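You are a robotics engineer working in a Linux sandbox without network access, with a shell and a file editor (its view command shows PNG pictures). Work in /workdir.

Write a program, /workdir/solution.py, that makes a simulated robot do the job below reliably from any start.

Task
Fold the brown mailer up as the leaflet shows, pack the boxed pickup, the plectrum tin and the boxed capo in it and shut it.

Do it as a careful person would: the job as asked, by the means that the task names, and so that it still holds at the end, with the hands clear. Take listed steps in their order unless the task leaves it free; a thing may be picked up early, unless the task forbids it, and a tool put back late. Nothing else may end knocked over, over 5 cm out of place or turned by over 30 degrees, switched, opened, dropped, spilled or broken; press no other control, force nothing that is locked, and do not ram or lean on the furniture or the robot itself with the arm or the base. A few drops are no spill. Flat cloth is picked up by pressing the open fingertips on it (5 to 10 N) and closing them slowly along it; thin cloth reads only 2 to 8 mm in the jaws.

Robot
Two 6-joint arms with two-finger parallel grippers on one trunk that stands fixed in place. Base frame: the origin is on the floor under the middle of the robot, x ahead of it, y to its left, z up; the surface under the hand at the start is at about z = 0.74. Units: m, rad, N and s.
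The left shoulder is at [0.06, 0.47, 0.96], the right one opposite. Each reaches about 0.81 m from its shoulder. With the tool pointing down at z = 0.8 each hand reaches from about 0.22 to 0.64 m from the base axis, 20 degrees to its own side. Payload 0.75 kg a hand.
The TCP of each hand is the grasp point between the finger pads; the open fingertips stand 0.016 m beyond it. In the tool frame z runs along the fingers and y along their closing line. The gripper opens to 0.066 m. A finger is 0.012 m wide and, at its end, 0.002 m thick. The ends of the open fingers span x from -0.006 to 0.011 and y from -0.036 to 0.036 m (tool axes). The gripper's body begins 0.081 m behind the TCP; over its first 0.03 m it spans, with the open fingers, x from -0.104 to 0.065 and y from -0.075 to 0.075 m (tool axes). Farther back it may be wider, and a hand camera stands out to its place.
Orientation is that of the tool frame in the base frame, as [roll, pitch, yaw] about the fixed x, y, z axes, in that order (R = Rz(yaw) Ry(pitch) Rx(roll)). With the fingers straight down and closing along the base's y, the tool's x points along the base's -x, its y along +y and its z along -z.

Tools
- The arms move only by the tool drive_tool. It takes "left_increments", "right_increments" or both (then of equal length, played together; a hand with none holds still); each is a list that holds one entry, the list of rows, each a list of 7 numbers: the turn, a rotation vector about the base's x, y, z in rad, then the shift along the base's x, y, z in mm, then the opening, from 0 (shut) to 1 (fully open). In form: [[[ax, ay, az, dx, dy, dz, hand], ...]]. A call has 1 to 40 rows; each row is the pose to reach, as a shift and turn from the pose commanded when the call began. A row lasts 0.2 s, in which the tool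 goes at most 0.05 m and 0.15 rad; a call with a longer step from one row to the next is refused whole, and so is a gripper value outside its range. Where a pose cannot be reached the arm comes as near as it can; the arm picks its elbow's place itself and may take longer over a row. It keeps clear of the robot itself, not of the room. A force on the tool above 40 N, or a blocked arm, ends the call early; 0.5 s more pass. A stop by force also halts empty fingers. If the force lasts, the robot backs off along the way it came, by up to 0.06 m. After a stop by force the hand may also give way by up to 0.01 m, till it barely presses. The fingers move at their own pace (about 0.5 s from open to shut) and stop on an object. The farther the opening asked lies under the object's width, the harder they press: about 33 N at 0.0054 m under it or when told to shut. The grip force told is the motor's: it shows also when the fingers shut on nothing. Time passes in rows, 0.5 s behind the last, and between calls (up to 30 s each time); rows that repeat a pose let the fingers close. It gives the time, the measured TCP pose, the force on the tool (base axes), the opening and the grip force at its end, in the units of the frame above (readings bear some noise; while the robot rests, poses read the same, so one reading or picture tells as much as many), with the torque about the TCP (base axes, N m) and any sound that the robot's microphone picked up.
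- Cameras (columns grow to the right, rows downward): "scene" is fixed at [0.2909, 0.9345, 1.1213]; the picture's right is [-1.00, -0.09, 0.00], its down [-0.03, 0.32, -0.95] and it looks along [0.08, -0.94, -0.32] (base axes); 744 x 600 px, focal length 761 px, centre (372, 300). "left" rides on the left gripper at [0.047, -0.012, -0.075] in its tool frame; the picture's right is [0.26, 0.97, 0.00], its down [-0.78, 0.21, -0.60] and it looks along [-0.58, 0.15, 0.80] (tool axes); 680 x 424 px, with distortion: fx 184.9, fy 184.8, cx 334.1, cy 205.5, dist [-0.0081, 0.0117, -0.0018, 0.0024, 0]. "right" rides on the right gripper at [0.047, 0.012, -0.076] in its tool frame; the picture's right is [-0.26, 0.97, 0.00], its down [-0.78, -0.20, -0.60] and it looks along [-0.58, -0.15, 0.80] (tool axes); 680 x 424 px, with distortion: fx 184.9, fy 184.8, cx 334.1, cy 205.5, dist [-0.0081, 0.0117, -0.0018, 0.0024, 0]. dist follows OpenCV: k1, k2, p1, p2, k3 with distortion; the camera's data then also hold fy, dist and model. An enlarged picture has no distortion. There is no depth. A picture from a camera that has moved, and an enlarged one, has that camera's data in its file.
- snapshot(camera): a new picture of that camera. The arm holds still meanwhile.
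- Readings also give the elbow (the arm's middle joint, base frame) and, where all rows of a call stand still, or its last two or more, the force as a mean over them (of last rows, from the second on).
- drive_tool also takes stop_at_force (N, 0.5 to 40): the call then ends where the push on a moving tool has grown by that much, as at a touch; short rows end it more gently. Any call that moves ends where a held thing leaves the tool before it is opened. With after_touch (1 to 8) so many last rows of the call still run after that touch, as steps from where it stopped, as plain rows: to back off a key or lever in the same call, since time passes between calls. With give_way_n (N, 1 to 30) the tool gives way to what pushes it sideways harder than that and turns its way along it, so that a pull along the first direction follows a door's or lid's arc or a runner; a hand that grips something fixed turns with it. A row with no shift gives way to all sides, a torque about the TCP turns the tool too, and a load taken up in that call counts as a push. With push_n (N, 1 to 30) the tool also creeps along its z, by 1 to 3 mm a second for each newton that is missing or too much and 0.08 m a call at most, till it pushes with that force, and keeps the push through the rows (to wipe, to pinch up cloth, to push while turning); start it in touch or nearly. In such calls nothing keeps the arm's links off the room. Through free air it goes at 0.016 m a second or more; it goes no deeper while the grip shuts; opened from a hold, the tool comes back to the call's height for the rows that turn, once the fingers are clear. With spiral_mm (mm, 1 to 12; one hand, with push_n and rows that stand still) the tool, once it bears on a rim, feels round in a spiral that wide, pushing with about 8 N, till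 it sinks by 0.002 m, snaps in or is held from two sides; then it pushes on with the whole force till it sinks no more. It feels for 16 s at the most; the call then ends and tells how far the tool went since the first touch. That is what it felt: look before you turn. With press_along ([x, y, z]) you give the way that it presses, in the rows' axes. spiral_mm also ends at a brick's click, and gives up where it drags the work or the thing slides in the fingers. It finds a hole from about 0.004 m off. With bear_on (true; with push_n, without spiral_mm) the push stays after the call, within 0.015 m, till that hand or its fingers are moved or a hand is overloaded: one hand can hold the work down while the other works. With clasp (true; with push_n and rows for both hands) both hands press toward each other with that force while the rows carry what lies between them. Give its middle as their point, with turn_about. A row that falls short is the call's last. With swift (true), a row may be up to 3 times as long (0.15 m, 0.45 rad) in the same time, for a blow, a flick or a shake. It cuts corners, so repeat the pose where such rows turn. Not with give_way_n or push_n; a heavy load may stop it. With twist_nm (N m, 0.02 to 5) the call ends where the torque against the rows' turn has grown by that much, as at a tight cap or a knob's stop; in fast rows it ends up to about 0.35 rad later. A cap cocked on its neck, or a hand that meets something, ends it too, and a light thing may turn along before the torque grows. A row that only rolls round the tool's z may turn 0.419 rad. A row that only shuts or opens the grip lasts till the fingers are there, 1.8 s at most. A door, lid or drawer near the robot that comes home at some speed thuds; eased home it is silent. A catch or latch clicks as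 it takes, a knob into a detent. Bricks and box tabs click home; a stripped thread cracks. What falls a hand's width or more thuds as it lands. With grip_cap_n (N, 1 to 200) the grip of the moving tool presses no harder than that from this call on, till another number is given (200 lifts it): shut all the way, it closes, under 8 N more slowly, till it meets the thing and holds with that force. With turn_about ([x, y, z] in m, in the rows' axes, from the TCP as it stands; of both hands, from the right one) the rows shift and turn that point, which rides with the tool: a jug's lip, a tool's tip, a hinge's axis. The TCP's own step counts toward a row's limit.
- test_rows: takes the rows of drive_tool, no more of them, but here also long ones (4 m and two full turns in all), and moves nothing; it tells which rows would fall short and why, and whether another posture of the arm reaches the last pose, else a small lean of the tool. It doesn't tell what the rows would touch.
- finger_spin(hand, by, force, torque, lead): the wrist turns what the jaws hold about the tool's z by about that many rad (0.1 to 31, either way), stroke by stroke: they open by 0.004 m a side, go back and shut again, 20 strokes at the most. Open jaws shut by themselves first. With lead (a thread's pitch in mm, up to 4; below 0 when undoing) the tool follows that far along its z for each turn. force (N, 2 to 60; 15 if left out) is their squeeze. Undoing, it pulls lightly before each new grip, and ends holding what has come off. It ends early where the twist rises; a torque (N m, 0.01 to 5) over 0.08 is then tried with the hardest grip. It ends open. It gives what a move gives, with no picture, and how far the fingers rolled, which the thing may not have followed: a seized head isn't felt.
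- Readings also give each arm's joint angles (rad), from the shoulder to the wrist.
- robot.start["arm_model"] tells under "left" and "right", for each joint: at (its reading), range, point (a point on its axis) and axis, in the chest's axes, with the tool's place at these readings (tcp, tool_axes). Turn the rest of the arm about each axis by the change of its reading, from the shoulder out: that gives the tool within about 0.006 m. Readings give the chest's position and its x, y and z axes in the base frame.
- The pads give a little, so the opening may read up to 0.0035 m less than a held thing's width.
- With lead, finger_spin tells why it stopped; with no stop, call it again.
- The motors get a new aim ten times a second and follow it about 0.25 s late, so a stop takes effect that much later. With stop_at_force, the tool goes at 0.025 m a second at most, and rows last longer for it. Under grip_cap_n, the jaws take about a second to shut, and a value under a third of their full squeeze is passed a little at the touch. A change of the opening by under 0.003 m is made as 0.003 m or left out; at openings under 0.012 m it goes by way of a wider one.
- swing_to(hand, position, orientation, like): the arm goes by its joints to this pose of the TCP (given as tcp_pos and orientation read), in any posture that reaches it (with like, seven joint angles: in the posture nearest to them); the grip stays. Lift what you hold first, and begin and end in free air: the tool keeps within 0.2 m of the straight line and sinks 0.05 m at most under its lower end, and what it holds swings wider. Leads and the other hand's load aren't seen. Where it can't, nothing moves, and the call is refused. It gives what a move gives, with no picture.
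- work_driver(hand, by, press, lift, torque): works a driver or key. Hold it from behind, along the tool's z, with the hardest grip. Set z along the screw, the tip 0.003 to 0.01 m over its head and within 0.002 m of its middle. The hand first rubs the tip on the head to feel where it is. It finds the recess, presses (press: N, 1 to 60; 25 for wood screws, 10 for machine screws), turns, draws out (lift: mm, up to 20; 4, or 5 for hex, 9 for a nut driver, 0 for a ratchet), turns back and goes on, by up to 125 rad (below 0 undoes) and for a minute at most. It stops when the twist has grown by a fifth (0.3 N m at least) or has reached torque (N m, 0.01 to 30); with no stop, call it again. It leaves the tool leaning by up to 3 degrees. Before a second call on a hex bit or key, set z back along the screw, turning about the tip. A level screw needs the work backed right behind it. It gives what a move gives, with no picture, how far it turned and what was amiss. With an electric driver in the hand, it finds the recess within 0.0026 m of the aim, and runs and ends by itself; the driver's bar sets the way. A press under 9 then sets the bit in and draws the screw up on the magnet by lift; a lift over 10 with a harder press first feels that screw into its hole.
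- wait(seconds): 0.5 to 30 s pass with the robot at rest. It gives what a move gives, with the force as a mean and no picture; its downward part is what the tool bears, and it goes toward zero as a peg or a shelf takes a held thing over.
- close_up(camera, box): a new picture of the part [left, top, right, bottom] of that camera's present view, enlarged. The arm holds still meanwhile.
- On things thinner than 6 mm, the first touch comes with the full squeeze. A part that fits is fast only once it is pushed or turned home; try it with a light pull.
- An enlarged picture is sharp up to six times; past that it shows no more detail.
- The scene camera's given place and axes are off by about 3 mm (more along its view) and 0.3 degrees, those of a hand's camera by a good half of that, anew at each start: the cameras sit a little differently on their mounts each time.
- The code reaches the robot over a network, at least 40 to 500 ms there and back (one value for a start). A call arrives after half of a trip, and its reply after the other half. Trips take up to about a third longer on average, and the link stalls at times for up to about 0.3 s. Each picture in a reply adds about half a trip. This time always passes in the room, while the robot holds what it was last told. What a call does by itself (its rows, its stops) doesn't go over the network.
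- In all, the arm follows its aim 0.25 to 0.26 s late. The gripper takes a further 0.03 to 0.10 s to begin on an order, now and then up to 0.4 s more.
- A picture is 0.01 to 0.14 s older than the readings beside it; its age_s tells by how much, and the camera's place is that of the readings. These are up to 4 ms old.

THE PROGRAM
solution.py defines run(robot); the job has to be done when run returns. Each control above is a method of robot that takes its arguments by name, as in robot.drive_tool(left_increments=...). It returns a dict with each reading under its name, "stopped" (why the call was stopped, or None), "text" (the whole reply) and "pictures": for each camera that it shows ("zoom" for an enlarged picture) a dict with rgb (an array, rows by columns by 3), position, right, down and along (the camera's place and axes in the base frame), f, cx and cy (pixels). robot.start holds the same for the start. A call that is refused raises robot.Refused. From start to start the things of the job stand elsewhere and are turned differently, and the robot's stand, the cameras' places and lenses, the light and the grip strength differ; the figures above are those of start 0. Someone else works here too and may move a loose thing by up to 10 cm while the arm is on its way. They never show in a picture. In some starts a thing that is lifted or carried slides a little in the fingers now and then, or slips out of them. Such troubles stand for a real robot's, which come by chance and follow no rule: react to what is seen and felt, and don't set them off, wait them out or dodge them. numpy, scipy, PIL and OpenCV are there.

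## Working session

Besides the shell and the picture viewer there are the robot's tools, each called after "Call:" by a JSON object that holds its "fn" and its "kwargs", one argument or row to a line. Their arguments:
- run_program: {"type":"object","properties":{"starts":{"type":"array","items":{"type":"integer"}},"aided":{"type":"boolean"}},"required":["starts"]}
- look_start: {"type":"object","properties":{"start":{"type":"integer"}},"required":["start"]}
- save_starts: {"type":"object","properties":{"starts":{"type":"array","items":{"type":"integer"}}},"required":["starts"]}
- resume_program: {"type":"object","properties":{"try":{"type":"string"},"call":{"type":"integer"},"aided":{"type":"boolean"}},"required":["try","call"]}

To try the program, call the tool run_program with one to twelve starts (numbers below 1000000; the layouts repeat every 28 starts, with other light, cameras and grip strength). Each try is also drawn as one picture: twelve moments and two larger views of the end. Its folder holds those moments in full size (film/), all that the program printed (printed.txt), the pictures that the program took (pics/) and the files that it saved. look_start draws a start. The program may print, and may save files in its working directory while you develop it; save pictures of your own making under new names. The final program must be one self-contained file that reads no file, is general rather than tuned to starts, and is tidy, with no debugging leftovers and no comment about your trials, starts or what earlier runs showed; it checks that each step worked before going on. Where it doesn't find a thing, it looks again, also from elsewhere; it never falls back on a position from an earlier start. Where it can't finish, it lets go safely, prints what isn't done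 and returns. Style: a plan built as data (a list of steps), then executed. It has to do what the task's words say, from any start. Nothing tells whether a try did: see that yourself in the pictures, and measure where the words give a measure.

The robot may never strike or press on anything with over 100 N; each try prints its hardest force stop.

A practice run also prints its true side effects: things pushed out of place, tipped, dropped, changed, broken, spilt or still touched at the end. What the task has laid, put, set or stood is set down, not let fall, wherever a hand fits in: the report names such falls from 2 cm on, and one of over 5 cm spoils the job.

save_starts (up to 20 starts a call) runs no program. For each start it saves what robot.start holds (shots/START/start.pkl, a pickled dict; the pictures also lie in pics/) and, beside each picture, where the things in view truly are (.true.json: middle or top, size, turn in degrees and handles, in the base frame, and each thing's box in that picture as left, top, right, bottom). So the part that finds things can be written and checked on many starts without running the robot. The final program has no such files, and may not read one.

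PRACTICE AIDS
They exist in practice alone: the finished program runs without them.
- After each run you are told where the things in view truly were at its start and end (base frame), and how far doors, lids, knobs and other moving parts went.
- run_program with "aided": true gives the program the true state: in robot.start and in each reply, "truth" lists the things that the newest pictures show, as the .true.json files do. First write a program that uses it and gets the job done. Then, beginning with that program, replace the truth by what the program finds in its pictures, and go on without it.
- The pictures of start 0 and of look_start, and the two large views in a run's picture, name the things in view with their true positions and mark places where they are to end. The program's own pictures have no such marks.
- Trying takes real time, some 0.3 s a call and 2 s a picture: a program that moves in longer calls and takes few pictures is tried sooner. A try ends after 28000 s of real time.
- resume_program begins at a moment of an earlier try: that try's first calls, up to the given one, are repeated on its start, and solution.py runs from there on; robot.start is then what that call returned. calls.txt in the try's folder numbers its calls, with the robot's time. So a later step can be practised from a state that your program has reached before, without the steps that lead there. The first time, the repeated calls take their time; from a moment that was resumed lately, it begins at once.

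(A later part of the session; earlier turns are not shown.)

```bash
cd /workdir; cat src/g_stroke.py src/h_fold.py src/i_pack.py
```

```text
# ------------------------------------------------------------------ strokes

# One moment of a stroke: the hand's way point, the mailer as it should then be, and whether
# the stroke pauses there for something else to happen.
Moment = namedtuple("Moment", "way mailer pause", defaults=(False,))
Choice = namedtuple("Choice", "score name stroke start swept")
HALF_ROLL = np.diag([-1.0, -1.0, 1.0])
SLACK = 6  # by so much the balls around an arm may overlap what they are kept from
STIFF = 335  # nearer than this to its shoulder, an arm is too stiff to press gently


def at(mailer, place, rot, gap=0.0, finger=0, force=(0, 0, 0)):
    """A moment with the fingertips, or that of one finger, at a place; all in the mailer's axes."""
    rot = mailer.rot @ rot
    pos = mailer.point(*place) - rot[:, 1] * finger * gap / 2
    return Moment(Way(pos, rot, gap, mailer.rot @ vec(*force)), mailer)


def grip(mailer, panel, u, v, heading, gap=0.0, force=(0, 0, 0), back=0.0):
    """A moment with the jaws about a panel; the hand lies towards a heading on the flat blank."""
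    axes = mailer.axes(panel)
    z = -axes @ vec(cosd(heading), sind(heading), 0)
    rot = np.stack([np.cross(axes[:, 2], z), axes[:, 2], z], axis=1)
    return Moment(Way(mailer.on(panel, u, v) - z * back, rot, gap, mailer.rot @ vec(*force)), mailer)


def slowly(moments, speed=25.0):
    return [moment._replace(way=moment.way._replace(speed=speed)) for moment in moments]


def stay(moment, seconds=0.8):
    return moment._replace(way=moment.way._replace(stay=seconds))


def pause(moment):
    return moment._replace(pause=True)


def rate(arm, stroke, bent, others, around, spared):
    """A stroke with the room (mm) that an arm has all along it, or None if there is none."""
    postures = []
    for moment in stroke:
        q = arm.solve(moment.way, bent)
        if q is None or (postures and np.abs(q - postures[-1]).max() > 1.3):
            return None
        postures.append(q)
    postures, swept = np.array(postures), []
    worst = 120 * min((postures - arm.limits[0]).min(), (arm.limits[1] - postures).min(),
                      (postures[:, 2].min() - arm.crook - 0.13) * 0.6,
                      (np.abs(postures[:, 4]).min() - 0.2) * 0.6)
    for q, moment in zip(postures, stroke):
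        spheres = balls(arm, q, moment.way.gap)
        panels = panel_blocks(moment.mailer)
        below = stack(FURNITURE[:1] + panels)
        worst = min(worst, from_blocks(spheres, around).min(), from_balls(spheres, others).min(),
                    from_blocks(spheres[2 * len(FINGER_BALLS):], below).min() + 3,
                    *(from_blocks(spheres, stack([panels[NAMES.index(name)]])).min() - 6
                      for name in spared))
        if worst < -SLACK:
            return None
        swept.append(spheres)
    return Choice(worst, arm.name, stroke, postures[0], np.array(swept))


def choices(job, name, strokes, others=None, handled=(), spared=(), enough=14):
    """The strokes that an arm has room for, best first; earlier ones are preferred.

    It may come near the things that it handles; even its fingers keep off the spared panels.
    """
    others = job.standing(OTHER[name]) if others is None else others
    around = stack(FURNITURE[1:] + [job.things[key] for key in job.things if key not in handled])
    found = []
    for rank, stroke in enumerate(strokes):
        rolled = [moment._replace(way=moment.way._replace(rot=moment.way.rot @ HALF_ROLL))
                  for moment in stroke]
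        for option, bent in itertools.product((stroke, rolled), (1, -1)):
            choice = rate(job.arms[name], option, bent, others, around, spared)
            if choice:
                twist = abs(choice.start[5]) / 3 + max(abs(choice.start[3]) - 2, 0) + 3 * (1 - bent)
                found.append(choice._replace(score=min(choice.score, 15) - 0.3 * rank - twist))
        if found and max(choice.score for choice in found) > enough - 0.3 * rank:
            break
    return sorted(found, key=lambda choice: -choice.score)


def best_choice(job, name, strokes, **wishes):
    for choice in choices(job, name, strokes, **wishes):
        return choice
    raise Failed(f"no room for the {name} hand")


def pairs(job, strokes, spared=()):
    """Strokes for both hands that leave them room when they pass each moment together, best first."""
    found = []
    for pair in itertools.product(*(
            choices(job, name, strokes[name], job.parked(OTHER[name]), (), spared, 99)[:12]
            for name in SIDES)):
        apart = min(from_balls(*spheres).min() for spheres in zip(pair[0].swept, pair[1].swept))
        if apart > -SLACK:
            found.append((min(apart, 15) + sum(choice.score for choice in pair), pair))
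    return [pair for _, pair in sorted(found, key=lambda entry: -entry[0])]


def best_pair(job, strokes):
    for pair in pairs(job, strokes):
        return pair
    raise Failed("no room for both hands")


def best_hold(job, name, options, tasks, spared):
    """The way of holding the mailer that leaves the other hand most room for its coming strokes."""
    works = [choices(job, OTHER[name], strokes, job.parked(name), enough=99) for strokes in tasks]
    best = Choice(-99, *[None] * 4)
    for rank, option in enumerate(options if all(works) else []):
        for hold in choices(job, name, [option], spared=spared):
            score = min(hold.score + 6, 15)
            for task in works:
                apart = [from_balls(hold.swept[-1], np.concatenate(work.swept)).min()
                         for work in task]
                score = min(score, max(min(work.score + 6, room) if room > -SLACK else -99
                                       for work, room in zip(task, apart)))
            best = max(best, hold._replace(score=score - 0.03 * rank), key=lambda one: one.score)
        if best.score > 13:
            break
    if best.stroke is None:
        raise Failed(f"no room for the {name} hand to hold the mailer")
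    return best


class Stroke:
    """A chosen stroke under way; making one takes the hand to its first moment."""

    def __init__(self, job, choice):
        self.job, self.name, self.moments = job, choice.name, choice.stroke[1:]
        job.travel(choice.name, choice.start, choice.stroke[0].way.gap)
        job.rig.trim(choice.name)
        job.confirm(choice.name)

    def phase(self):
        """Take the moments up to the next pause."""
        end = next((i + 1 for i, moment in enumerate(self.moments) if moment.pause), None)
        phase, self.moments = self.moments[:end], self.moments[end:] if end else []
        return phase

    def go(self):
        carry_on(self.job, self.name, self.phase())
        return self


def carry_on(job, name, moments):
    """Follow moments of a stroke; if the other hand holds the mailer, it braces against them."""
    other = job.arms[OTHER[name]]
    stations = {name: job.arms[name].cartesian([moment.way for moment in moments])}
    if other.way.force[2] < 0 and job.holding[other.name]:
        yielding = rot_z(other.goal[0])[:, 1]
        stations[other.name] = [
            (other.goal, other.way._replace(
                force=UP * other.way.force[2] - 0.75 * yielding * (yielding @ way.force)))
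            for _, way in stations[name]]
    job.rig.play(stations)
    job.mailer = moments[-1].mailer


def perform(job, name, strokes, **wishes):
    """Make the best of some strokes, up to its first pause."""
    return Stroke(job, best_choice(job, name, strokes, **wishes)).go()


def in_step(job, pair):
    """The hands make their strokes, passing each moment together; at a pause they catch up."""
    strokes = [Stroke(job, choice) for choice in pair]
    while strokes[0].moments:
        stations = {stroke.name: [] for stroke in strokes}
        for moments in zip(*[stroke.phase() for stroke in strokes]):
            legs = [(job.arms[name], [moment.way], part[-1] if part else None)
                    for (name, part), moment in zip(stations.items(), moments)]
            count = max(len(arm.cartesian(ways, start)) for arm, ways, start in legs)
            for arm, ways, start in legs:
                stations[arm.name] += arm.cartesian(ways, start, count)
        job.rig.play(stations)
        job.mailer = moments[0].mailer
        if moments[0].pause:
            catch_up(job, *SIDES)


def catch_up(job, *names):
    """Aim beyond the goal by as much as the soft arms have fallen short of it along the table."""
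    stations = {}
    for arm in (job.arms[name] for name in names):
        lag = (arm.way.pos - arm.tip()[0]) * vec(1, 1, 0)
        lag *= 12 / max(np.linalg.norm(lag), 12)
        stations[arm.name] = arm.cartesian([arm.way._replace(pos=arm.way.pos + lag)], least=5)
    job.rig.play(stations, rest=2)


def let_go(job, name):
    """Ease off, open jaws that are pinching, and draw the hand back along its fingers."""
    if job.holding[name]:
        arm = job.arms[name]
        way = arm.way._replace(force=np.zeros(3))
        opened = way if job.holding[name] == "table" else way._replace(gap=max(way.gap, 36.0))
        job.holding[name] = None
        for back in (-way.rot[:, 2] * 45, UP * 45, UP * 0):
            with suppress(Failed):
                job.rig.follow(name, way, opened, opened._replace(pos=way.pos + back), rest=0)
                break
    job.park(name)
# ------------------------------------------------------------------ strokes that hold and move

def anchors(m, name, places, press, later):
    """Ways to press the mailer down at one of some places, while it takes some later shapes."""
    for (u, v), lean, turn, across in itertools.product(
            places, (30, 42, 15, 52), (0, -25, 25, -50, 50), (1, 0)):
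        azimuth = bearing(shoulder_of(name) - m.point(u, v, 0)) - m["yaw"] + turn
        rot = attitude(azimuth, lean, azimuth + 90 * across)
        level = CARD + 5 * sind(lean) * across
        moments = [at(m, (u, v, level + height), rot, 24.0 * across, force=-UP * force)
                   for height, force in ((25, 0), (0, 0), (0, press))]
        yield moments[:2] + [pause(moments[2])] + [Moment(moments[2].way, shape) for shape in later]


def blank_drag(name, shapes, u, v, lean):
    """Press on the flat blank, and draw it through some places."""
    points = [shape.point(u, v, CARD + 5 * sind(lean) - 1) for shape in shapes]
    azimuth = bearing(shoulder_of(name) - np.mean(points, axis=0))
    rot = attitude(azimuth, lean, azimuth + 90)
    pull = unit(points[-1] - points[0] + UP * 1e-6) * 1.8 - UP * 6
    return ([Moment(Way(points[0] + UP * rise, rot, 0.0, -UP * press), shapes[0])
             for rise, press in ((35, 0), (0, 0), (0, 6))]
            + [Moment(Way(point, rot, 0.0, pull), shape) for point, shape in zip(points, shapes)]
            + [Moment(Way(points[-1], rot, 0.0, pull, stay=0.8), shapes[-1], True)]
            + [Moment(Way(points[-1] + UP * rise, rot), shapes[-1]) for rise in (0, 35)])


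def board_push(m, board, onward, distance, lean):
    """Open fingertips push on the middle of an edge of the board."""
    rot = attitude(bearing(onward), lean, bearing(onward) + 90)
    edge = vec(*board.centre[:2], TABLE + 3.5) - onward * (np.abs(onward @ board.rot) @ board.half)
    return [Moment(Way(edge + onward * (along - 6) + UP * rise, rot, JAWS, onward * push), m)
            for along, rise, push in ((-14, 50, 0), (-14, 0, 0), (0, 0, 0), (distance / 8, 0, 1.2),
                                      (distance, 0, 1.2), (distance - 14, 0, 0),
                                      (distance - 14, 50, 0))]


def wall_top(m, side, v, slant, place):
    """Pinch the front wall from its top edge, set it upright at a place and press it down."""
    def moment(share, gap=0.0, back=0.0, press=0.0):
        shape = m.moved(place, share).but({"front": m["front"] + share * (90 - m["front"])})
        return grip(shape, "front", -100, v * SIDES[side], SIDES[side] * (180 - slant), gap,
                    -UP * press, back)

    return [moment(0, 40, 62), moment(0, 40), pause(moment(0)), moment(0.5), moment(1),
            moment(1, press=8)]


def wall_side(m, side, u, tilt, place):
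    """Pinch a finished side wall from above, draw the mailer to a place and press it down."""
    def moment(share, height=42.0, gap=0.0, press=0.0):
        return at(m.moved(place, share), (u, 94.8 * SIDES[side], height),
                  about_v(-tilt) @ attitude(0, 0, 90), gap, force=-UP * press)

    return [moment(0, 88, 34), moment(0, 42, 34), moment(0), moment(0.5), pause(moment(1)),
            moment(1, press=8)]


def back_stop(m, side, lean, azimuth):
    """Shut fingers stand on the table behind the back wall, so that the mailer cannot slide."""
    s = SIDES[side]
    return slowly([at(m, (69 + away, 68 * s, height), attitude(azimuth * s, lean, azimuth * s),
                      force=-UP * press) for away, height, press
                   in ((20, 30, 0), (12, 9, 0), (0, 7, 0), (0, 0, 0), (0, 0, 10))], 30)


# ------------------------------------------------------------------ strokes that fold the box

RELAXING = 30.0  # seconds for which a crease is held, so that it springs back less


def ear_lift(m, wall, side, lean, push):
    """A fingertip pushes on the edge of an ear that lies flat, and takes it up by friction."""
    s, ear = SIDES[side], f"{side} {wall} ear"
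    u = 82 if wall == "back" else -82

    def moment(angle, outside, rise, share, press=0.0):
        turn = about_w(90 * s)
        rot = turn @ about_v(6 - 0.3 * angle) @ attitude(90, lean * s, 0)
        radial, onward = vec(cosd(angle), 0, sind(angle)), vec(-sind(angle), 0, cosd(angle))
        place = 56.4 * radial + vec(outside, 0, rise + 5 * sind(abs(lean)))
        force = onward * min(angle / 11, 1.3) * (share > 0) - radial * push * share - UP * press
        return at(m.but({ear: angle}), vec(u, 94.8 * s, 0) + turn @ place, rot, 56.0, 1, turn @ force)

    return ([moment(0, 5, 25, 0), moment(0, 5, 6, 0), moment(0, 5, 0, 0, 3),
             stay(moment(0, -1, 0, 1, 3)), stay(moment(0, -1, 0, 1))]
            + slowly([moment(angle, -1 - angle / 15, 0, 1) for angle in (5, 12, 24, 36, 48)])
            + [stay(moment(48, -4.2, 0, 1), 0.6), moment(34, -3, 0, 0.6), moment(22, -2, 0, 0),
               moment(22, 9, 0, 0), moment(22, 9, 20, 0)])


def ear_raise(m, wall, side, slant, peak, bend):
    """Pinch an ear that stands a little off the table, and raise its wall by it."""
    s, ear, out = SIDES[side], f"{side} {wall} ear", 1 if wall == "back" else -1
    heading = np.degrees(np.arctan2(s * cosd(slant), out * sind(slant)))

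    def moment(angle):
        lifting = np.interp(angle, (0, 15, 30, 50), (0, 4, 2.5, 2.5))
        shape = m.but({wall: angle, ear: np.interp(angle, (0, peak), (45, bend))})
        return grip(shape, ear, 106 * out, 120 * s, heading,
                    force=lifting * vec(-out * sind(angle), 0, cosd(angle)))

    held = moment(m[wall]).way
    lower = vec(*held.pos[:2], max(TABLE + 6 + 5 * abs(held.rot[2, 0]),
                                   m.on(ear, 106 * out, 120 * s)[2] - 14))
    return ([Moment(Way(lower + held.rot[:, 1] * 17 + m.rot[:, 1] * s * away + UP * rise,
                        held.rot, 34.0), m) for away, rise in ((42, 25), (42, 2), (8, 0))]
            + [moment(angle) for angle in np.linspace(m[wall], peak, 5)])


def wing_over(m, side, slant, place):
    """Pinch a wing, draw the blank to a place by it, and fold the back wall far over."""
    s, peak = SIDES[side], 150

    def moment(shape, angle, lid=0.0, gap=0.0, back=0.0, press=0.0):
        return grip(shape.but({"back": angle, "lid": lid}), side + " wing", 210, 118 * s,
                    s * (90 - slant), gap, -UP * press, back)

    end, start, lid = m.moved(np.add(place, (9, -5, 0))), m["back"], m["lid"]
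    beyond, there = (end.moved(end.point(u, 0, 0)[:2]) for u in (-7, -30))
    over = [moment(beyond.moved(there.point(0, 0, 0)[:2], share), angle, bent, press=press)
            for share, angle, bent, press in ((0.4, 80, 7, 0), (0.8, 98, 8, 0), (1, 116, 6, 2),
                                              (1, 134, 3, 3), (1, peak, 0, 4))]
    return ([moment(m, start, lid, 45, 55), moment(m, start, lid, 45), pause(moment(m, start, lid)),
             moment(m, 62), moment(beyond, 62), *over[:-1], pause(over[-1]),
             pause(moment(there, peak, 0, JAWS)), pause(moment(there, peak, 0, press=2))]
            + [moment(there, angle) for angle in (134, 114, 98)]
            + [moment(end, 98), moment(end, 96, 0, 45), moment(end, 92, 0, 45, 55)])


def wall_upright(m, side, slant):
    """Pinch a wing, and set the back wall upright by it."""
    def moment(angle, gap=0.0, back=0.0):
        return grip(m.but({"back": angle}), side + " wing", 205, 124 * SIDES[side],
                    SIDES[side] * (90 - slant), gap, back=back)

    return [moment(m["back"], 45, 50), moment(m["back"], 45), moment(m["back"], 12),
            stay(moment(92 if m["back"] < 89 else 86, 12), 1.5), moment(89, 12), moment(89, 45),
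            moment(89, 45, 50)]


def wall_press(m, lean, azimuth, closing):
    """Shut fingers press the back wall further over, where it lies nearly flat already."""
    def moment(angle, rise=0.0, press=0.0):
        shape = m.but({"back": angle, "lid": 0.0})
        return at(shape, shape.local(shape.on("back", 131, 15, -3.5)) + UP * rise,
                  attitude(azimuth, lean, closing), force=-UP * press)

    start = m["back"]
    return [moment(start, 45), pause(moment(start, 0, 2)),
            *slowly([stay(moment(161, 0, 3.5), RELAXING), pause(moment(start, 0, 2))], 30),
            moment(start, 45)]


def ear_in(m, wall, side, azimuths, lean, height, standoff):
    """Shut fingers push an ear round the end of its standing wall, and beyond its place."""
    s, ear, out, peak = SIDES[side], f"{side} {wall} ear", 1 if wall == "back" else -1, 135

    def moment(angle, spare=0.0, away=0.0, rise=0.0, load=0.0):
        shape, reach = m.but({ear: angle}), np.interp(angle, (-40, 10), (47, 44)) + away
        azimuth = s * np.interp(angle, (-40, 10, peak), azimuths) + m["yaw"]
        pos = shape.on(ear, out * (61.5 + height), s * (94.8 + reach), -standoff - spare)
        return Moment(Way(vec(*pos[:2], TABLE + height + rise), attitude(azimuth, lean, azimuth + 90),
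                          0.0, shape.axes(ear)[:, 2] * load), shape)

    start, rest = min(m[ear], 40) - 6, 0.6 * peak
    return ([moment(start, 8, 38, 25), moment(start, 8, 33, 3), moment(start, 5, rise=3)]
            + [moment(angle, rise=2, load=1.3) for angle in np.linspace(start + 15, peak, 7)]
            + [stay(moment(peak, rise=1, load=1.3), RELAXING)]
            + [moment(angle, load=0.5) for angle in np.linspace(peak, rest, 4)[1:]]
            + [moment(rest, 14), moment(rest, 40, rise=35)])


def flap_roll(m, side, u, tilt, spin):
    """Raise a side flap, roll it over the ears and squeeze it flat, first high up and then low.

    One finger takes a flat flap from under its tip; the other takes one that is half rolled.
    """
    s = SIDES[side]
    outer, top, inner = (f"{side} {name}" for name in ("outer", "top", "inner"))

    def moment(angles, reach, lean, gap=0.0, load=0.0, rise=0.0):
        shape = m.but(dict(zip((outer, top, inner), angles)))
        if angles[0] > 60:
            shape = shape.but({f"{side} {wall} ear": 90 for wall in ("front", "back")})
        tip = shape.on(inner, u, s * (176.3 + reach), -2.5) + UP * rise
        rot = (about_v(-tilt) @ attitude(90 * s, lean, 90)
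               @ about_w(np.interp(angles[0], (30, 90), (spin, 0))))
        return at(shape, m.local(tip), rot, gap, -s, shape.axes(inner)[:, 2] @ m.rot * load)

    def astride(height, lean, gap=0.0):
        return at(moment((90, 90, 90), 0, 0).mailer, (u, s * min(94.7, 99.5 - gap / 2), height),
                  about_v(-tilt) @ attitude(90 * s, lean, 90), gap)

    def outside(angle, spare=0.0, back=0.0, load=0.0):
        shape = m.but({outer: angle})
        rot = (about_v(-tilt) @ attitude(90 * s, np.interp(angle, (48, 88), (34, 14)), 90)
               @ about_w(np.interp(angle, (48, 88), (spin / 6, 0))))
        tip = m.local(shape.on(outer, u, s * 152, -2.5 - spare)) - rot[:, 2] * back
        return at(shape, tip, rot, JAWS, s, shape.axes(outer)[:, 2] @ m.rot * load)

    if half_rolled(m, side):
        start = np.clip(m[outer], 48, 85)
        raising = ([outside(start, 8, 50), outside(start, 8)]
                   + [outside(angle, load=1.5) for angle in np.linspace(start, 88, 4)])
    else:
        raising = [moment((0, 0, 0), 91, 44, rise=45), pause(moment((0, 0, 0), 91, 44, rise=19)),
                   pause(moment((0, 0, 0), 50, 44, rise=19)), moment((16, 3, 3), 48, 44, load=0.8),
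                   *(moment((angle, 6, 6), 48, lean, load=1)
                     for angle, lean in ((30, 44), (45, 40), (60, 36), (75, 31), (90, 26))),
                   moment((91, 25, 13), 46, 12, 30, 2.5), moment((91, 50, 13), 44, 4, 66, 2.8),
                   moment((91, 77, 13), 43, 0, 66, 3)]
    return raising + [stay(moment((91, 90, 30), 42, 0, 66, 2.5))] + slowly(
        [moment((91, 90, 52), 41, 0, 44, 2), moment((91, 90, 68), 39, 0, 30, 1), astride(38, 0, 25),
         astride(17, -4, 31), astride(16, -4)])


def half_rolled(m, side):
    return m[side + " top"] + m[side + " inner"] > 55
# ------------------------------------------------------------------ strokes that pack and shut

GRASP = about_v(-16) @ attitude(0, 0, -90)
GRIP_HEIGHT = 5.5


def packing(m, block, v, turn, via):
    """Take a thing across its width, carry it low and set it down in the mailer.

    The hand turns by an angle at a place on its way, and near a side wall it leans inwards.
    """
    def held(share):
        return m.rot @ about_w((share - 1) * turn) @ about_u(share * 12 * np.sign(v))

    width, rot, back = 2 * block.half[1], held(1) @ GRASP, held(1) @ UP
    grasp = block.centre + held(0) @ vec(-4, 0, GRIP_HEIGHT - block.half[2])
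    down = m.point(-1, v, CARD + block.half[1] * abs(held(1)[2, 1])) + back * GRIP_HEIGHT
    above = down + back * 84
    lifted, midway, beside = grasp + UP * 28, m.point(*via, 42), m.point(-20, -150, 42)
    if m.local(grasp)[1] > -140:
        lifted[2] = midway[2] = beside[2] = above[2]
    return ([Moment(Way(grasp + UP * 55, held(0) @ GRASP, width + 20), m),
             Moment(Way(grasp, held(0) @ GRASP, width + 20), m, True),
             Moment(Way(grasp, held(0) @ GRASP, speed=100, stay=1.2), m, True)]
            + [Moment(Way(pos, held(share) @ GRASP, speed=70), m) for pos, share in zip(
                [lifted, *[midway] * 8, *np.linspace(midway, beside, 4)[1:]],
                [0, *np.linspace(0, 0.85, 8), 0.9, 0.95, 1])]
            + [Moment(Way(vec(*beside[:2], above[2]), rot, speed=70), m),
               Moment(Way(above, rot, speed=70), m, True), Moment(Way(down + back * 8, rot), m),
               Moment(Way(down, rot, 0.0, -UP * 2, 20, 0.4), m),
               Moment(Way(down, rot, width + 7, speed=100), m),
               Moment(Way(down + back * 30, rot, width + 7), m),
               Moment(Way(above + back * 10 - m.rot[:, 0] * 10, rot, width + 7), m)])


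def tuck_fold(m, side, slant):
    """Pinch the tuck flap from its side, and turn it in while the lid stays where it is."""
    s, start, peak, rest = SIDES[side], m["tuck"], 126, 58

    def moment(angle, gap=0.0, back=0.0):
        return grip(m.but({"tuck": angle}), "tuck", 283, 56 * s, s * (90 - slant), gap, back=back)

    return ([moment(start, 40, 50), moment(start, 40)]
            + [moment(angle) for angle in np.linspace(start, peak, 5)]
            + [stay(moment(peak), RELAXING / 2), moment((peak + rest) / 2), moment(rest), moment(rest, 26), moment(rest, 26, 50)])


def wings_fold(m, side, slant):
    """For either hand: pinch a wing and turn it in, in turn with the other hand.

    The lid leans back meanwhile, so that the wings pass over the side walls.
    """
    def moment(right, left, lid, gap=0.0, back=0.0):
        shape = m.but({"right wing": right, "left wing": left, "lid": lid})
        return grip(shape, side + " wing", 200, 119 * SIDES[side], SIDES[side] * slant, gap,
                    back=back)

    right, left, lid, peak, rest = m["right wing"], m["left wing"], m["lid"], 116, 62
    return ([moment(right, left, lid, 40, 55), moment(right, left, lid, 40), moment(right, left, lid)]
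            + [moment(angle, left, -6) for angle in np.linspace(right, peak, 5)[1:]]
            + [stay(moment(peak, left, -6), RELAXING / 2), moment(90, left, -6)]
            + [moment(rest, angle, -6) for angle in np.linspace(left, peak, 5)]
            + [stay(moment(rest, peak, -6), RELAXING / 2), moment(rest, 90, -6)]
            + [moment(rest, rest, 0, gap, back) for gap, back in ((0, 0), (26, 0), (26, 55))])


def wings_squeeze(m, side, slant):
    """For either hand: roll a wing on, squeeze it flat against the lid and bend the lid by it."""
    s, wing = SIDES[side], side + " wing"

    def moment(angle, gap, load=0.0, lid=m["lid"], back=0.0):
        shape = m.but({"right wing": angle, "left wing": angle, "lid": lid})
        rot = grip(shape, "lid", 0, 0, s * (90 - slant)).way.rot
        tip = shape.on(wing, 200, 125 * s, -3 if gap else 1.5) - rot[:, 2] * back
        return Moment(Way(tip - rot[:, 1] * gap / 2, rot, gap, shape.axes(wing)[:, 2] * load), shape)

    start = min(m["right wing"], m["left wing"], 60) - 8
    return ([moment(start, 60, back=40), moment(start, 60), moment(72, 66, 1.2), moment(97, 66, 2.7),
             moment(120, 50, 3), moment(140, 36, 2), moment(156, 24, 1)]
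            + slowly([moment(174, 0, lid=lid) for lid in np.linspace(m["lid"], 68, 4)]
                     + [moment(152, 26, lid=54), moment(122, 44, lid=40)], 70)
            + [moment(90, 52, lid=32), moment(90, 52, lid=32, back=45)])


def lid_shut(m, v, lean):
    """Open jaws take the edge between lid and tuck flap, lead the flap in and press the lid home."""
    def moment(lid, tuck, on_lid=0.0, on_tuck=0.0, free=0.0, rise=0.0):
        shape = m.but({"lid": lid, "tuck": tuck})
        rear = shape.on("lid", 217, v, -2.5)
        span = (1 - free) * (rear - shape.on("tuck", 290, v, -2.5)) + free * JAWS * m.rot[:, 0]
        y, x, gap = unit(span), m.rot[:, 1], min(np.linalg.norm(span), JAWS)
        rot = np.stack([x, y, np.cross(x, y)], axis=1) @ about_v(lean)
        force = shape.axes("lid")[:, 2] * on_lid + shape.axes("tuck")[:, 2] * on_tuck
        return Moment(Way(rear - y * gap / 2 + UP * rise, rot, gap, force, 25), shape)

    lid, tuck = np.clip(m["lid"], 40, 50), m["tuck"]
    return [moment(lid, tuck, rise=45), moment(lid, tuck), moment(50, tuck + 8, 0.5, 0.4),
            moment(51, 80, 0.4, 1.6), moment(52, 100, 0.6, 2.8),
            stay(moment(52, 120, 1.0, 4.0)), moment(60, 120, 1.4, 4.0), moment(67, 116, 1.8, 3.6),
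            moment(69, 108, 3, free=0.5), moment(72, 108, 3, free=1), moment(80, 100, 4, free=1),
            moment(90, 90, 5, free=1), stay(moment(91, 90, 10, free=1), 3),
            moment(90, 90, free=1), moment(90, 90, free=1, rise=45)]
```

```bash
cd /workdir; cat src/k_plan.py dev/x.py
```

```text
# ------------------------------------------------------------------ the steps of the job

# Places (x, y, yaw) for the mailer at which both arms have room for a stage of the work.
CREASING_PLACE = (315, 100, 0)
FOLDING_PLACE = (405, 100, 0)
PACKING_PLACE = (345, 10, 0)
SHUTTING_PLACE = (370, 100, 0)
BOARD_LINE = -156  # the work needs the table to the left of this y
SLOTS = {"pickup": -50, "tin": 50, "capo": 0}


def within(job, limits):
    return all(low <= job.mailer[name] <= high for name, (low, high) in limits.items())


def corners(block):
    return block.centre + (block.half * list(itertools.product((1, -1), repeat=3))) @ block.rot.T


def push_board(job, onward, distance):
    perform(job, "right", [board_push(job.mailer, job.things["board"], onward, distance, lean)
                           for lean in (0, 7, -8, -20, -35, 14, 20)], handled=job.things)
    job.things = {name: block._replace(centre=block.centre + onward * distance)
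                  for name, block in job.things.items()}
    job.find_goods()


def board_is_clear(job):
    return job.packed == set(SLOTS) or corners(job.things["board"])[:, 1].max() < BOARD_LINE


def clear_board(job):
    """Push the board to the right, square to one of its edges."""
    board, options = job.things["board"], []
    for onward in np.concatenate([board.rot.T[:2], -board.rot.T[:2]]):
        if onward[1] < -0.3:
            distance = (BOARD_LINE - 12 - corners(board)[:, 1].max()) / onward[1]
            x = corners(board)[:, 0] + onward[0] * distance
            options.append((distance + 3 * max(185 - x.min(), x.max() - 660, 0), distance, onward))
    _, distance, onward = min(options, key=lambda option: option[0])
    push_board(job, onward, distance)


def board_is_home(job):
    return np.linalg.norm(job.things["board"].centre - job.board_home) < 25


def return_board(job):
    board = job.things["board"]
    way = (job.board_home - board.centre) @ board.rot
    axis = np.abs(way[:2]).argmax()
    push_board(job, board.rot[:, axis] * np.sign(way[axis]), abs(way[axis]))


def working_place(job):
    """Where the unfinished mailer should lie, and how far off that it may be."""
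    if job.mailer["back"] < 70:
        return CREASING_PLACE, (14, 14, 6)
    return FOLDING_PLACE, (15, 18, 7)


def blank_is_square(job):
    place, slack = working_place(job)
    return bool(job.locked) or np.all(np.abs(np.subtract(job.mailer.place, place)) < slack)


def square_blank(job):
    """Press on the blank with both hands, and slide it as far as they can to its place."""
    m = job.mailer
    for name in SIDES:
        let_go(job, name)
    places = {"right": [(0, -135), (0, -205), (0, -55), (190, -115)],
              "left": [(0, 135), (0, 55), (0, 205), (190, 40), (0, 0)]}
    for reach in (1, 0.6, 0.3):
        shapes = [m.moved(working_place(job)[0], share) for share in np.linspace(0, reach, 5)]
        strokes = {name: [
            blank_drag(name, shapes, u, v, lean) for u, v in places[name] for lean in (20, 8, 32, 45)
            if panel_at(u, v) not in m.raised()
            and min(job.arms[name].radius(shape.point(u, v, 0)) for shape in shapes) > STIFF]
            for name in SIDES}
        for pair in pairs(job, strokes, m.raised()):
            in_step(job, pair)
            return job.inspect()
    raise Failed("the blank is out of reach")


def anchor(job, name, places, *tasks):
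    """Press the mailer on the table while the other hand works on it."""
    for hand in SIDES:
        let_go(job, hand)
    shapes = [moment.mailer for strokes in tasks for moment in strokes[0][::-3]]
    perform_hold(job, name, "table", anchors(job.mailer, name, places, 15, shapes), tasks)
    job.arms[name].sliding *= 0.3


def perform_hold(job, name, what, options, tasks, spared=()):
    stroke = Stroke(job, best_hold(job, name, options, tasks, spared)).go()
    job.holding[name] = what
    return stroke


def raise_wall(job, wall):
    """Lift a wall by its left ear, and keep it up."""
    ear, (peak, slants, bends, places) = f"left {wall} ear", {
        "back": (80, (25, 32, 18), (20, 30), [(40, 0), (40, -30), (25, -30)]),
        "front": (65, (20, 30, 10), (35, 25), [(-45, 0), (-45, -30), (-45, 20)])}[wall]

    def lifts(push):
        return [ear_lift(job.mailer, wall, "left", lean, push) for lean in (0, 10, -10)]

    def raises(m):
        return [ear_raise(m, wall, "left", slant, peak, bend) for slant in slants for bend in bends]

    def ear_is_up():
        return job.mailer.on(ear, *PANELS[ear].outline.mean(axis=0))[2] > TABLE + 7

    anchor(job, "right", places, lifts(8), raises(job.mailer.but({ear: 22})))
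    for push in (8, 9.5, 6.5):
        if not ear_is_up():
            perform(job, "left", lifts(push))
            job.inspect(ear)
    if not ear_is_up():
        raise Failed(f"the {ear} stayed on the table")
    perform(job, "left", raises(job.mailer))
    job.holding["left"] = "ear"
    let_go(job, "right")
    job.inspect(wall, ear)
    if job.mailer[wall] < peak - 25:
        raise Failed(f"the {wall} wall did not come up")


def fold_back_wall(job):
    """Fold the back wall so far over that it springs back to upright."""
    if job.mailer["back"] < 35:
        raise_wall(job, "back")
    over = perform(job, "right", [wing_over(job.mailer, "right", slant, (*FOLDING_PLACE[:2], yaw))
                                  for yaw in (0, 6) for slant in (20, 30, 10)])
    job.holding["right"] = "wing"
    let_go(job, "left")
    over.go()
    press = perform(job, "left", [wall_press(job.mailer, lean, azimuth, closing) for lean in (15, 30)
                                  for azimuth in (90, 135) for closing in (0, 90)])
    for stroke in (over, press, over, press):
        stroke.go()
    job.park("left")
    over.go()
    job.holding["right"] = None
    job.mailer = job.mailer.but({"left back ear": -40, "right back ear": -40})
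    job.inspect("back", "left back ear", "right back ear")


def fold_back_ear(job, side):
    strokes = [ear_in(job.mailer, "back", side, azimuths, lean, height, 6)
               for lean, height in ((50, 14), (56, 19))
               for azimuths in ((75, 90, 120), (85, 85, 120), (85, 100, 120), (85, 85, 110))]
    anchor(job, OTHER[side], [(-25, -20 * SIDES[side]), (-25, -50 * SIDES[side])], strokes)
    perform(job, side, strokes)
    let_go(job, OTHER[side])
    job.inspect("back", "left back ear", "right back ear")


def front_ears(m, side):
    return [ear_in(m.but({"front": 90}), "front", side, [azimuth] * 3, lean, 40, 10)
            for lean in (12, 25) for azimuth in (90, 135, 180, 45)]


def flaps(m, side):
    return [flap_roll(m.but({"front": 90}), side, u, tilt, spin)
            for u, tilt in ((-5, 5), (-10, 10)) for spin in (0, 180, -180)]


def hold_front(job, name, *tasks):
    """Have a hand hold the front wall upright; tasks make the strokes that the other is to do."""
    if job.holding[name] == "front wall":
        return
    if job.mailer["front"] < 42:
        raise_wall(job, "front")
        hold_front(job, "right", front_ears)
        return hold_front(job, name, *tasks)
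    stroke = perform_hold(job, name, "front wall",
                          [wall_top(job.mailer, name, v, slant, FOLDING_PLACE)
                           for slant in (25, 35, 45, 15) for v in (15, 30, 0, 50, 65)],
                          [task(job.mailer.moved(FOLDING_PLACE), OTHER[name]) for task in tasks],
                          [name + " front ear"])
    let_go(job, OTHER[name])
    stroke.go()
    job.inspect("front", "left front ear", "right front ear")


def fold_front_ear(job, side):
    if OTHER[side] in job.locked:
        hold_side(job, OTHER[side], PACKING_PLACE, front_ears)
    else:
        hold_front(job, OTHER[side], front_ears, *([flaps] if side == "right" else []))
    perform(job, side, front_ears(job.mailer, side))
    job.inspect(f"{side} front ear", "back")


def hold_side(job, name, place, task):
    """Have a hand draw the mailer to a place by its side wall, and hold it there."""
    if job.holding[name] != "side wall":
        let_go(job, OTHER[name])
        stroke = perform_hold(job, name, "side wall",
                              [wall_side(job.mailer, name, u, tilt, place)
                               for u, tilt in ((-10, 25), (-20, 15), (0, 35), (-25, 25))],
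                              [task(job.mailer.moved(place), OTHER[name])])
        job.rig.trim(name)
        stroke.go()
        job.inspect()


def heave(job, name, rise):
    """The hand that holds the mailer lifts it, or sets it down again."""
    way = job.arms[name].way._replace(force=np.zeros(3))
    moved = way._replace(pos=way.pos + UP * rise, stay=0.6)
    job.rig.follow(name, way._replace(stay=0.6), moved, moved._replace(force=UP * 8 * min(np.sign(rise), 0)))


def seat_tabs(job, side, clicks):
    """From a low squeeze on a rolled wall, push its tabs down into their slots till they click.

    Rocking the jaws lifts the tabs over the base, and a light grip drags them down by friction.
    """
    arm, rig, along = job.arms[side], job.rig, job.mailer.rot[:, 0] * SIDES[side]
    low = arm.way
    for rise, cap, force in ((0, 8, 20), (10, 13, 25), (22, 8, 22)):
        if rig.clicks < clicks + 2:
            held = low._replace(pos=low.pos + UP * rise)
            if rise:
                rig.follow(side, held._replace(gap=15.0, stay=0.4), held)
            rig.follow(side, held._replace(rot=rot_exp(along * -0.14) @ low.rot, stay=0.4), held)
            rig.cap = cap
            rig.follow(side, held._replace(stay=0.6),
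                       *(Way(held.pos - UP * depth, low.rot, 0.0, -UP * force * share, 12)
                         for depth, share in ((2, 0.6), (6, 0.95), (12, 1))), rest=4)
            there = low._replace(pos=vec(*low.pos[:2], arm.tip()[0][2]))
            rig.follow(side, there, there._replace(gap=15.0))
            rig.cap = FULL_GRIP
    top = Way(low.pos + UP * 58 - np.cross(UP, along) * 2, rot_exp(along * -0.07) @ low.rot)
    above = top._replace(pos=top.pos + UP * 14)
    rig.follow(side, above._replace(gap=18.0), above)
    for push in (17, 25):
        if rig.clicks < clicks + 2:
            rig.trim(side)
            rig.follow(side, top, top._replace(force=-UP * push, stay=0.8), top, above)


def roll_flap(job, side):
    """Roll a side flap over the ears; the other hand lifts the mailer to let a finger under it."""
    holder, clicks = OTHER[side], job.rig.clicks
    if holder in job.locked:
        hold_side(job, holder, PACKING_PLACE, flaps)
    else:
        hold_front(job, holder, flaps)
        if not within(job, {"back": (87.5, 91)}):
            perform(job, side, [wall_upright(job.mailer, side, slant) for slant in (20, 30, 10, 45)])
    flat = not half_rolled(job.mailer, side)
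    stroke = perform(job, side, flaps(job.mailer, side))
    for rise in (51, -51) if flat else ():
        heave(job, holder, rise)
        stroke.go()
    seat_tabs(job, side, clicks)
    if job.rig.clicks >= clicks + 2:
        job.locked.add(side)
        let_go(job, holder)
    job.inspect(*(f"{side} {name}" for name in ("outer", "top", "inner")))


def pack(job, name):
    job.find_goods()
    block, arm = job.things[name], job.arms["right"]
    turns = (job.mailer["yaw"] - bearing(block.rot[:, 0])) % 180 + vec(0, -180, 180, -360)
    vias = sorted(itertools.product((-60, 10, 80, 150, 210), (-200, -260, -320)),
                  key=lambda via: np.linalg.norm(job.mailer.point(*via, 0) - block.centre))
    stroke = perform(job, "right", [packing(job.mailer, block, SLOTS[name], turn, via)
                                    for turn in sorted(turns, key=abs) for via in vias],
                     handled=[name, "board"])
    job.rig.cap, job.rig.laden = 12, True
    stroke.go()
    if abs(arm.gap - 2 * block.half[1]) > 5:
        raise Failed(f"the {name} is not in the jaws")
    del job.things[name]
    stroke.go()
    job.rig.trim("right")
    stroke.go()
    job.rig.cap, job.rig.laden = FULL_GRIP, False
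    job.packed.add(name)
    job.inspect()


def tucks(m, side):
    return [tuck_fold(m, side, slant) for slant in (25, 35, 15)]


def fold_tuck(job):
    hold_side(job, "left", SHUTTING_PLACE, tucks)
    perform(job, "right", tucks(job.mailer, "right"))
    let_go(job, "left")
    job.inspect("tuck", "lid")


def fold_wings(job):
    in_step(job, best_pair(job, {side: [wings_fold(job.mailer, side, slant)
                                         for slant in (45, 55, 35)] for side in SIDES}))
    job.inspect("left wing", "right wing", "lid")


def squeeze_wings(job):
    in_step(job, best_pair(job, {side: [wings_squeeze(job.mailer, side, slant)
                                         for slant in (30, 20, 40, 10)] for side in SIDES}))
    job.inspect("left wing", "right wing", "lid", "tuck")


def shut_lid(job):
    strokes = [lid_shut(job.mailer, v, lean) for v in (-55, -45) for lean in (0, -15, 15, -30)]
    perform_hold(job, "right", "table", [back_stop(job.mailer, "right", lean, azimuth)
                                         for lean in (42, 35) for azimuth in (72, 80)], [strokes])
    perform(job, "left", strokes)
    let_go(job, "right")
    job.inspect("lid", "tuck")


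Step = namedtuple("Step", "title action check")


def make_plan():
    def step(title, action, check, *arguments):
        return Step(title, lambda job: action(job, *arguments), lambda job: check(job, *arguments))

    def fold(title, action, limits, unless, *arguments):
        """A step that is done when creases are within limits, or when they no longer matter."""
        return Step(title, lambda job: action(job, *arguments),
                    lambda job: unless(job, *arguments) or within(job, limits))

    def wings(low, high):
        return {f"{side} wing": (low, high) for side in SIDES}

    def locked(job, side="right"):
        return side in job.locked

    def shut(job):
        return within(job, {"lid": (78, 100)})

    return [
        step("find the mailer", survey, lambda job: job.calibrated),
        step("find the goods", find_goods, lambda job: job.board_home is not None),
        step("push the board aside", clear_board, board_is_clear),
        step("lay the blank square", square_blank, blank_is_square),
        fold("fold the back wall up", fold_back_wall, {"back": (75, 110)}, locked),
        *(fold(f"turn the {side} back ear in", fold_back_ear, {f"{side} back ear": (66, 120)},
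               locked, side) for side in SIDES),
        *(fold(f"fold the front wall up and its {side} ear in", fold_front_ear,
               {f"{side} front ear": (66, 120)}, locked, side) for side in SIDES),
        *(step(f"roll the {side} side wall over", roll_flap, locked, side)
          for side in ("right", "left")),
        *(step(f"pack the {name}", pack, lambda job, name: name in job.packed, name)
          for name in SLOTS),
        fold("bend the tuck flap", fold_tuck, {"tuck": (46, 110)}, shut),
        fold("bend the wings", fold_wings, wings(50, 120), shut),
        fold("turn the wings in", squeeze_wings, {**wings(80, 120), "lid": (20, 100)}, shut),
        fold("shut the lid", shut_lid, {"lid": (85, 100), "tuck": (80, 110)}, lambda job: False),
        step("put the board back", return_board, board_is_home),
    ]


def find_goods(job):
    job.find_goods()
    job.board_home = job.things["board"].centre


def recover(job):
    """Let go of everything, get both hands clear, and look at the mailer afresh."""
    job.rig.cap, job.rig.laden, job.doubtful = FULL_GRIP, False, CREASES
    for name in sorted(SIDES, key=lambda name: bool(job.holding[name])):
        if np.abs(job.arms[name].goal - PARKED).max() > 0.01:
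            job.holding[name] = job.holding[name] or "something"
        with suppress(Failed):
            let_go(job, name)
        job.rig.swing(name, PARKED)
    if job.calibrated:
        job.inspect(*CREASES)


def execute(job, plan):
    """Always carry out the first step that is not done, till none is left or one keeps failing."""
    tries, upset = Counter(), False
    while True:
        step = next((step for step in plan if not step.check(job)), None)
        if step is None or tries[step] == 5:
            return step
        try:
            if upset:
                upset = False
                recover(job)
            else:
                tries[step] += 1
                step.action(job)
        except (Failed, job.robot.Refused) as trouble:
            print(f"{step.title}: {trouble}")
            tries[None] += 1
            upset = tries[None] < 12
CONFIRM = True
def experiment(job):
    aided(); watched('seat_tabs', lambda side, c: [side + ' ' + k for k in ('outer', 'top', 'inner')] + ['front', 'back']); run_plan(job, limit=4)
```

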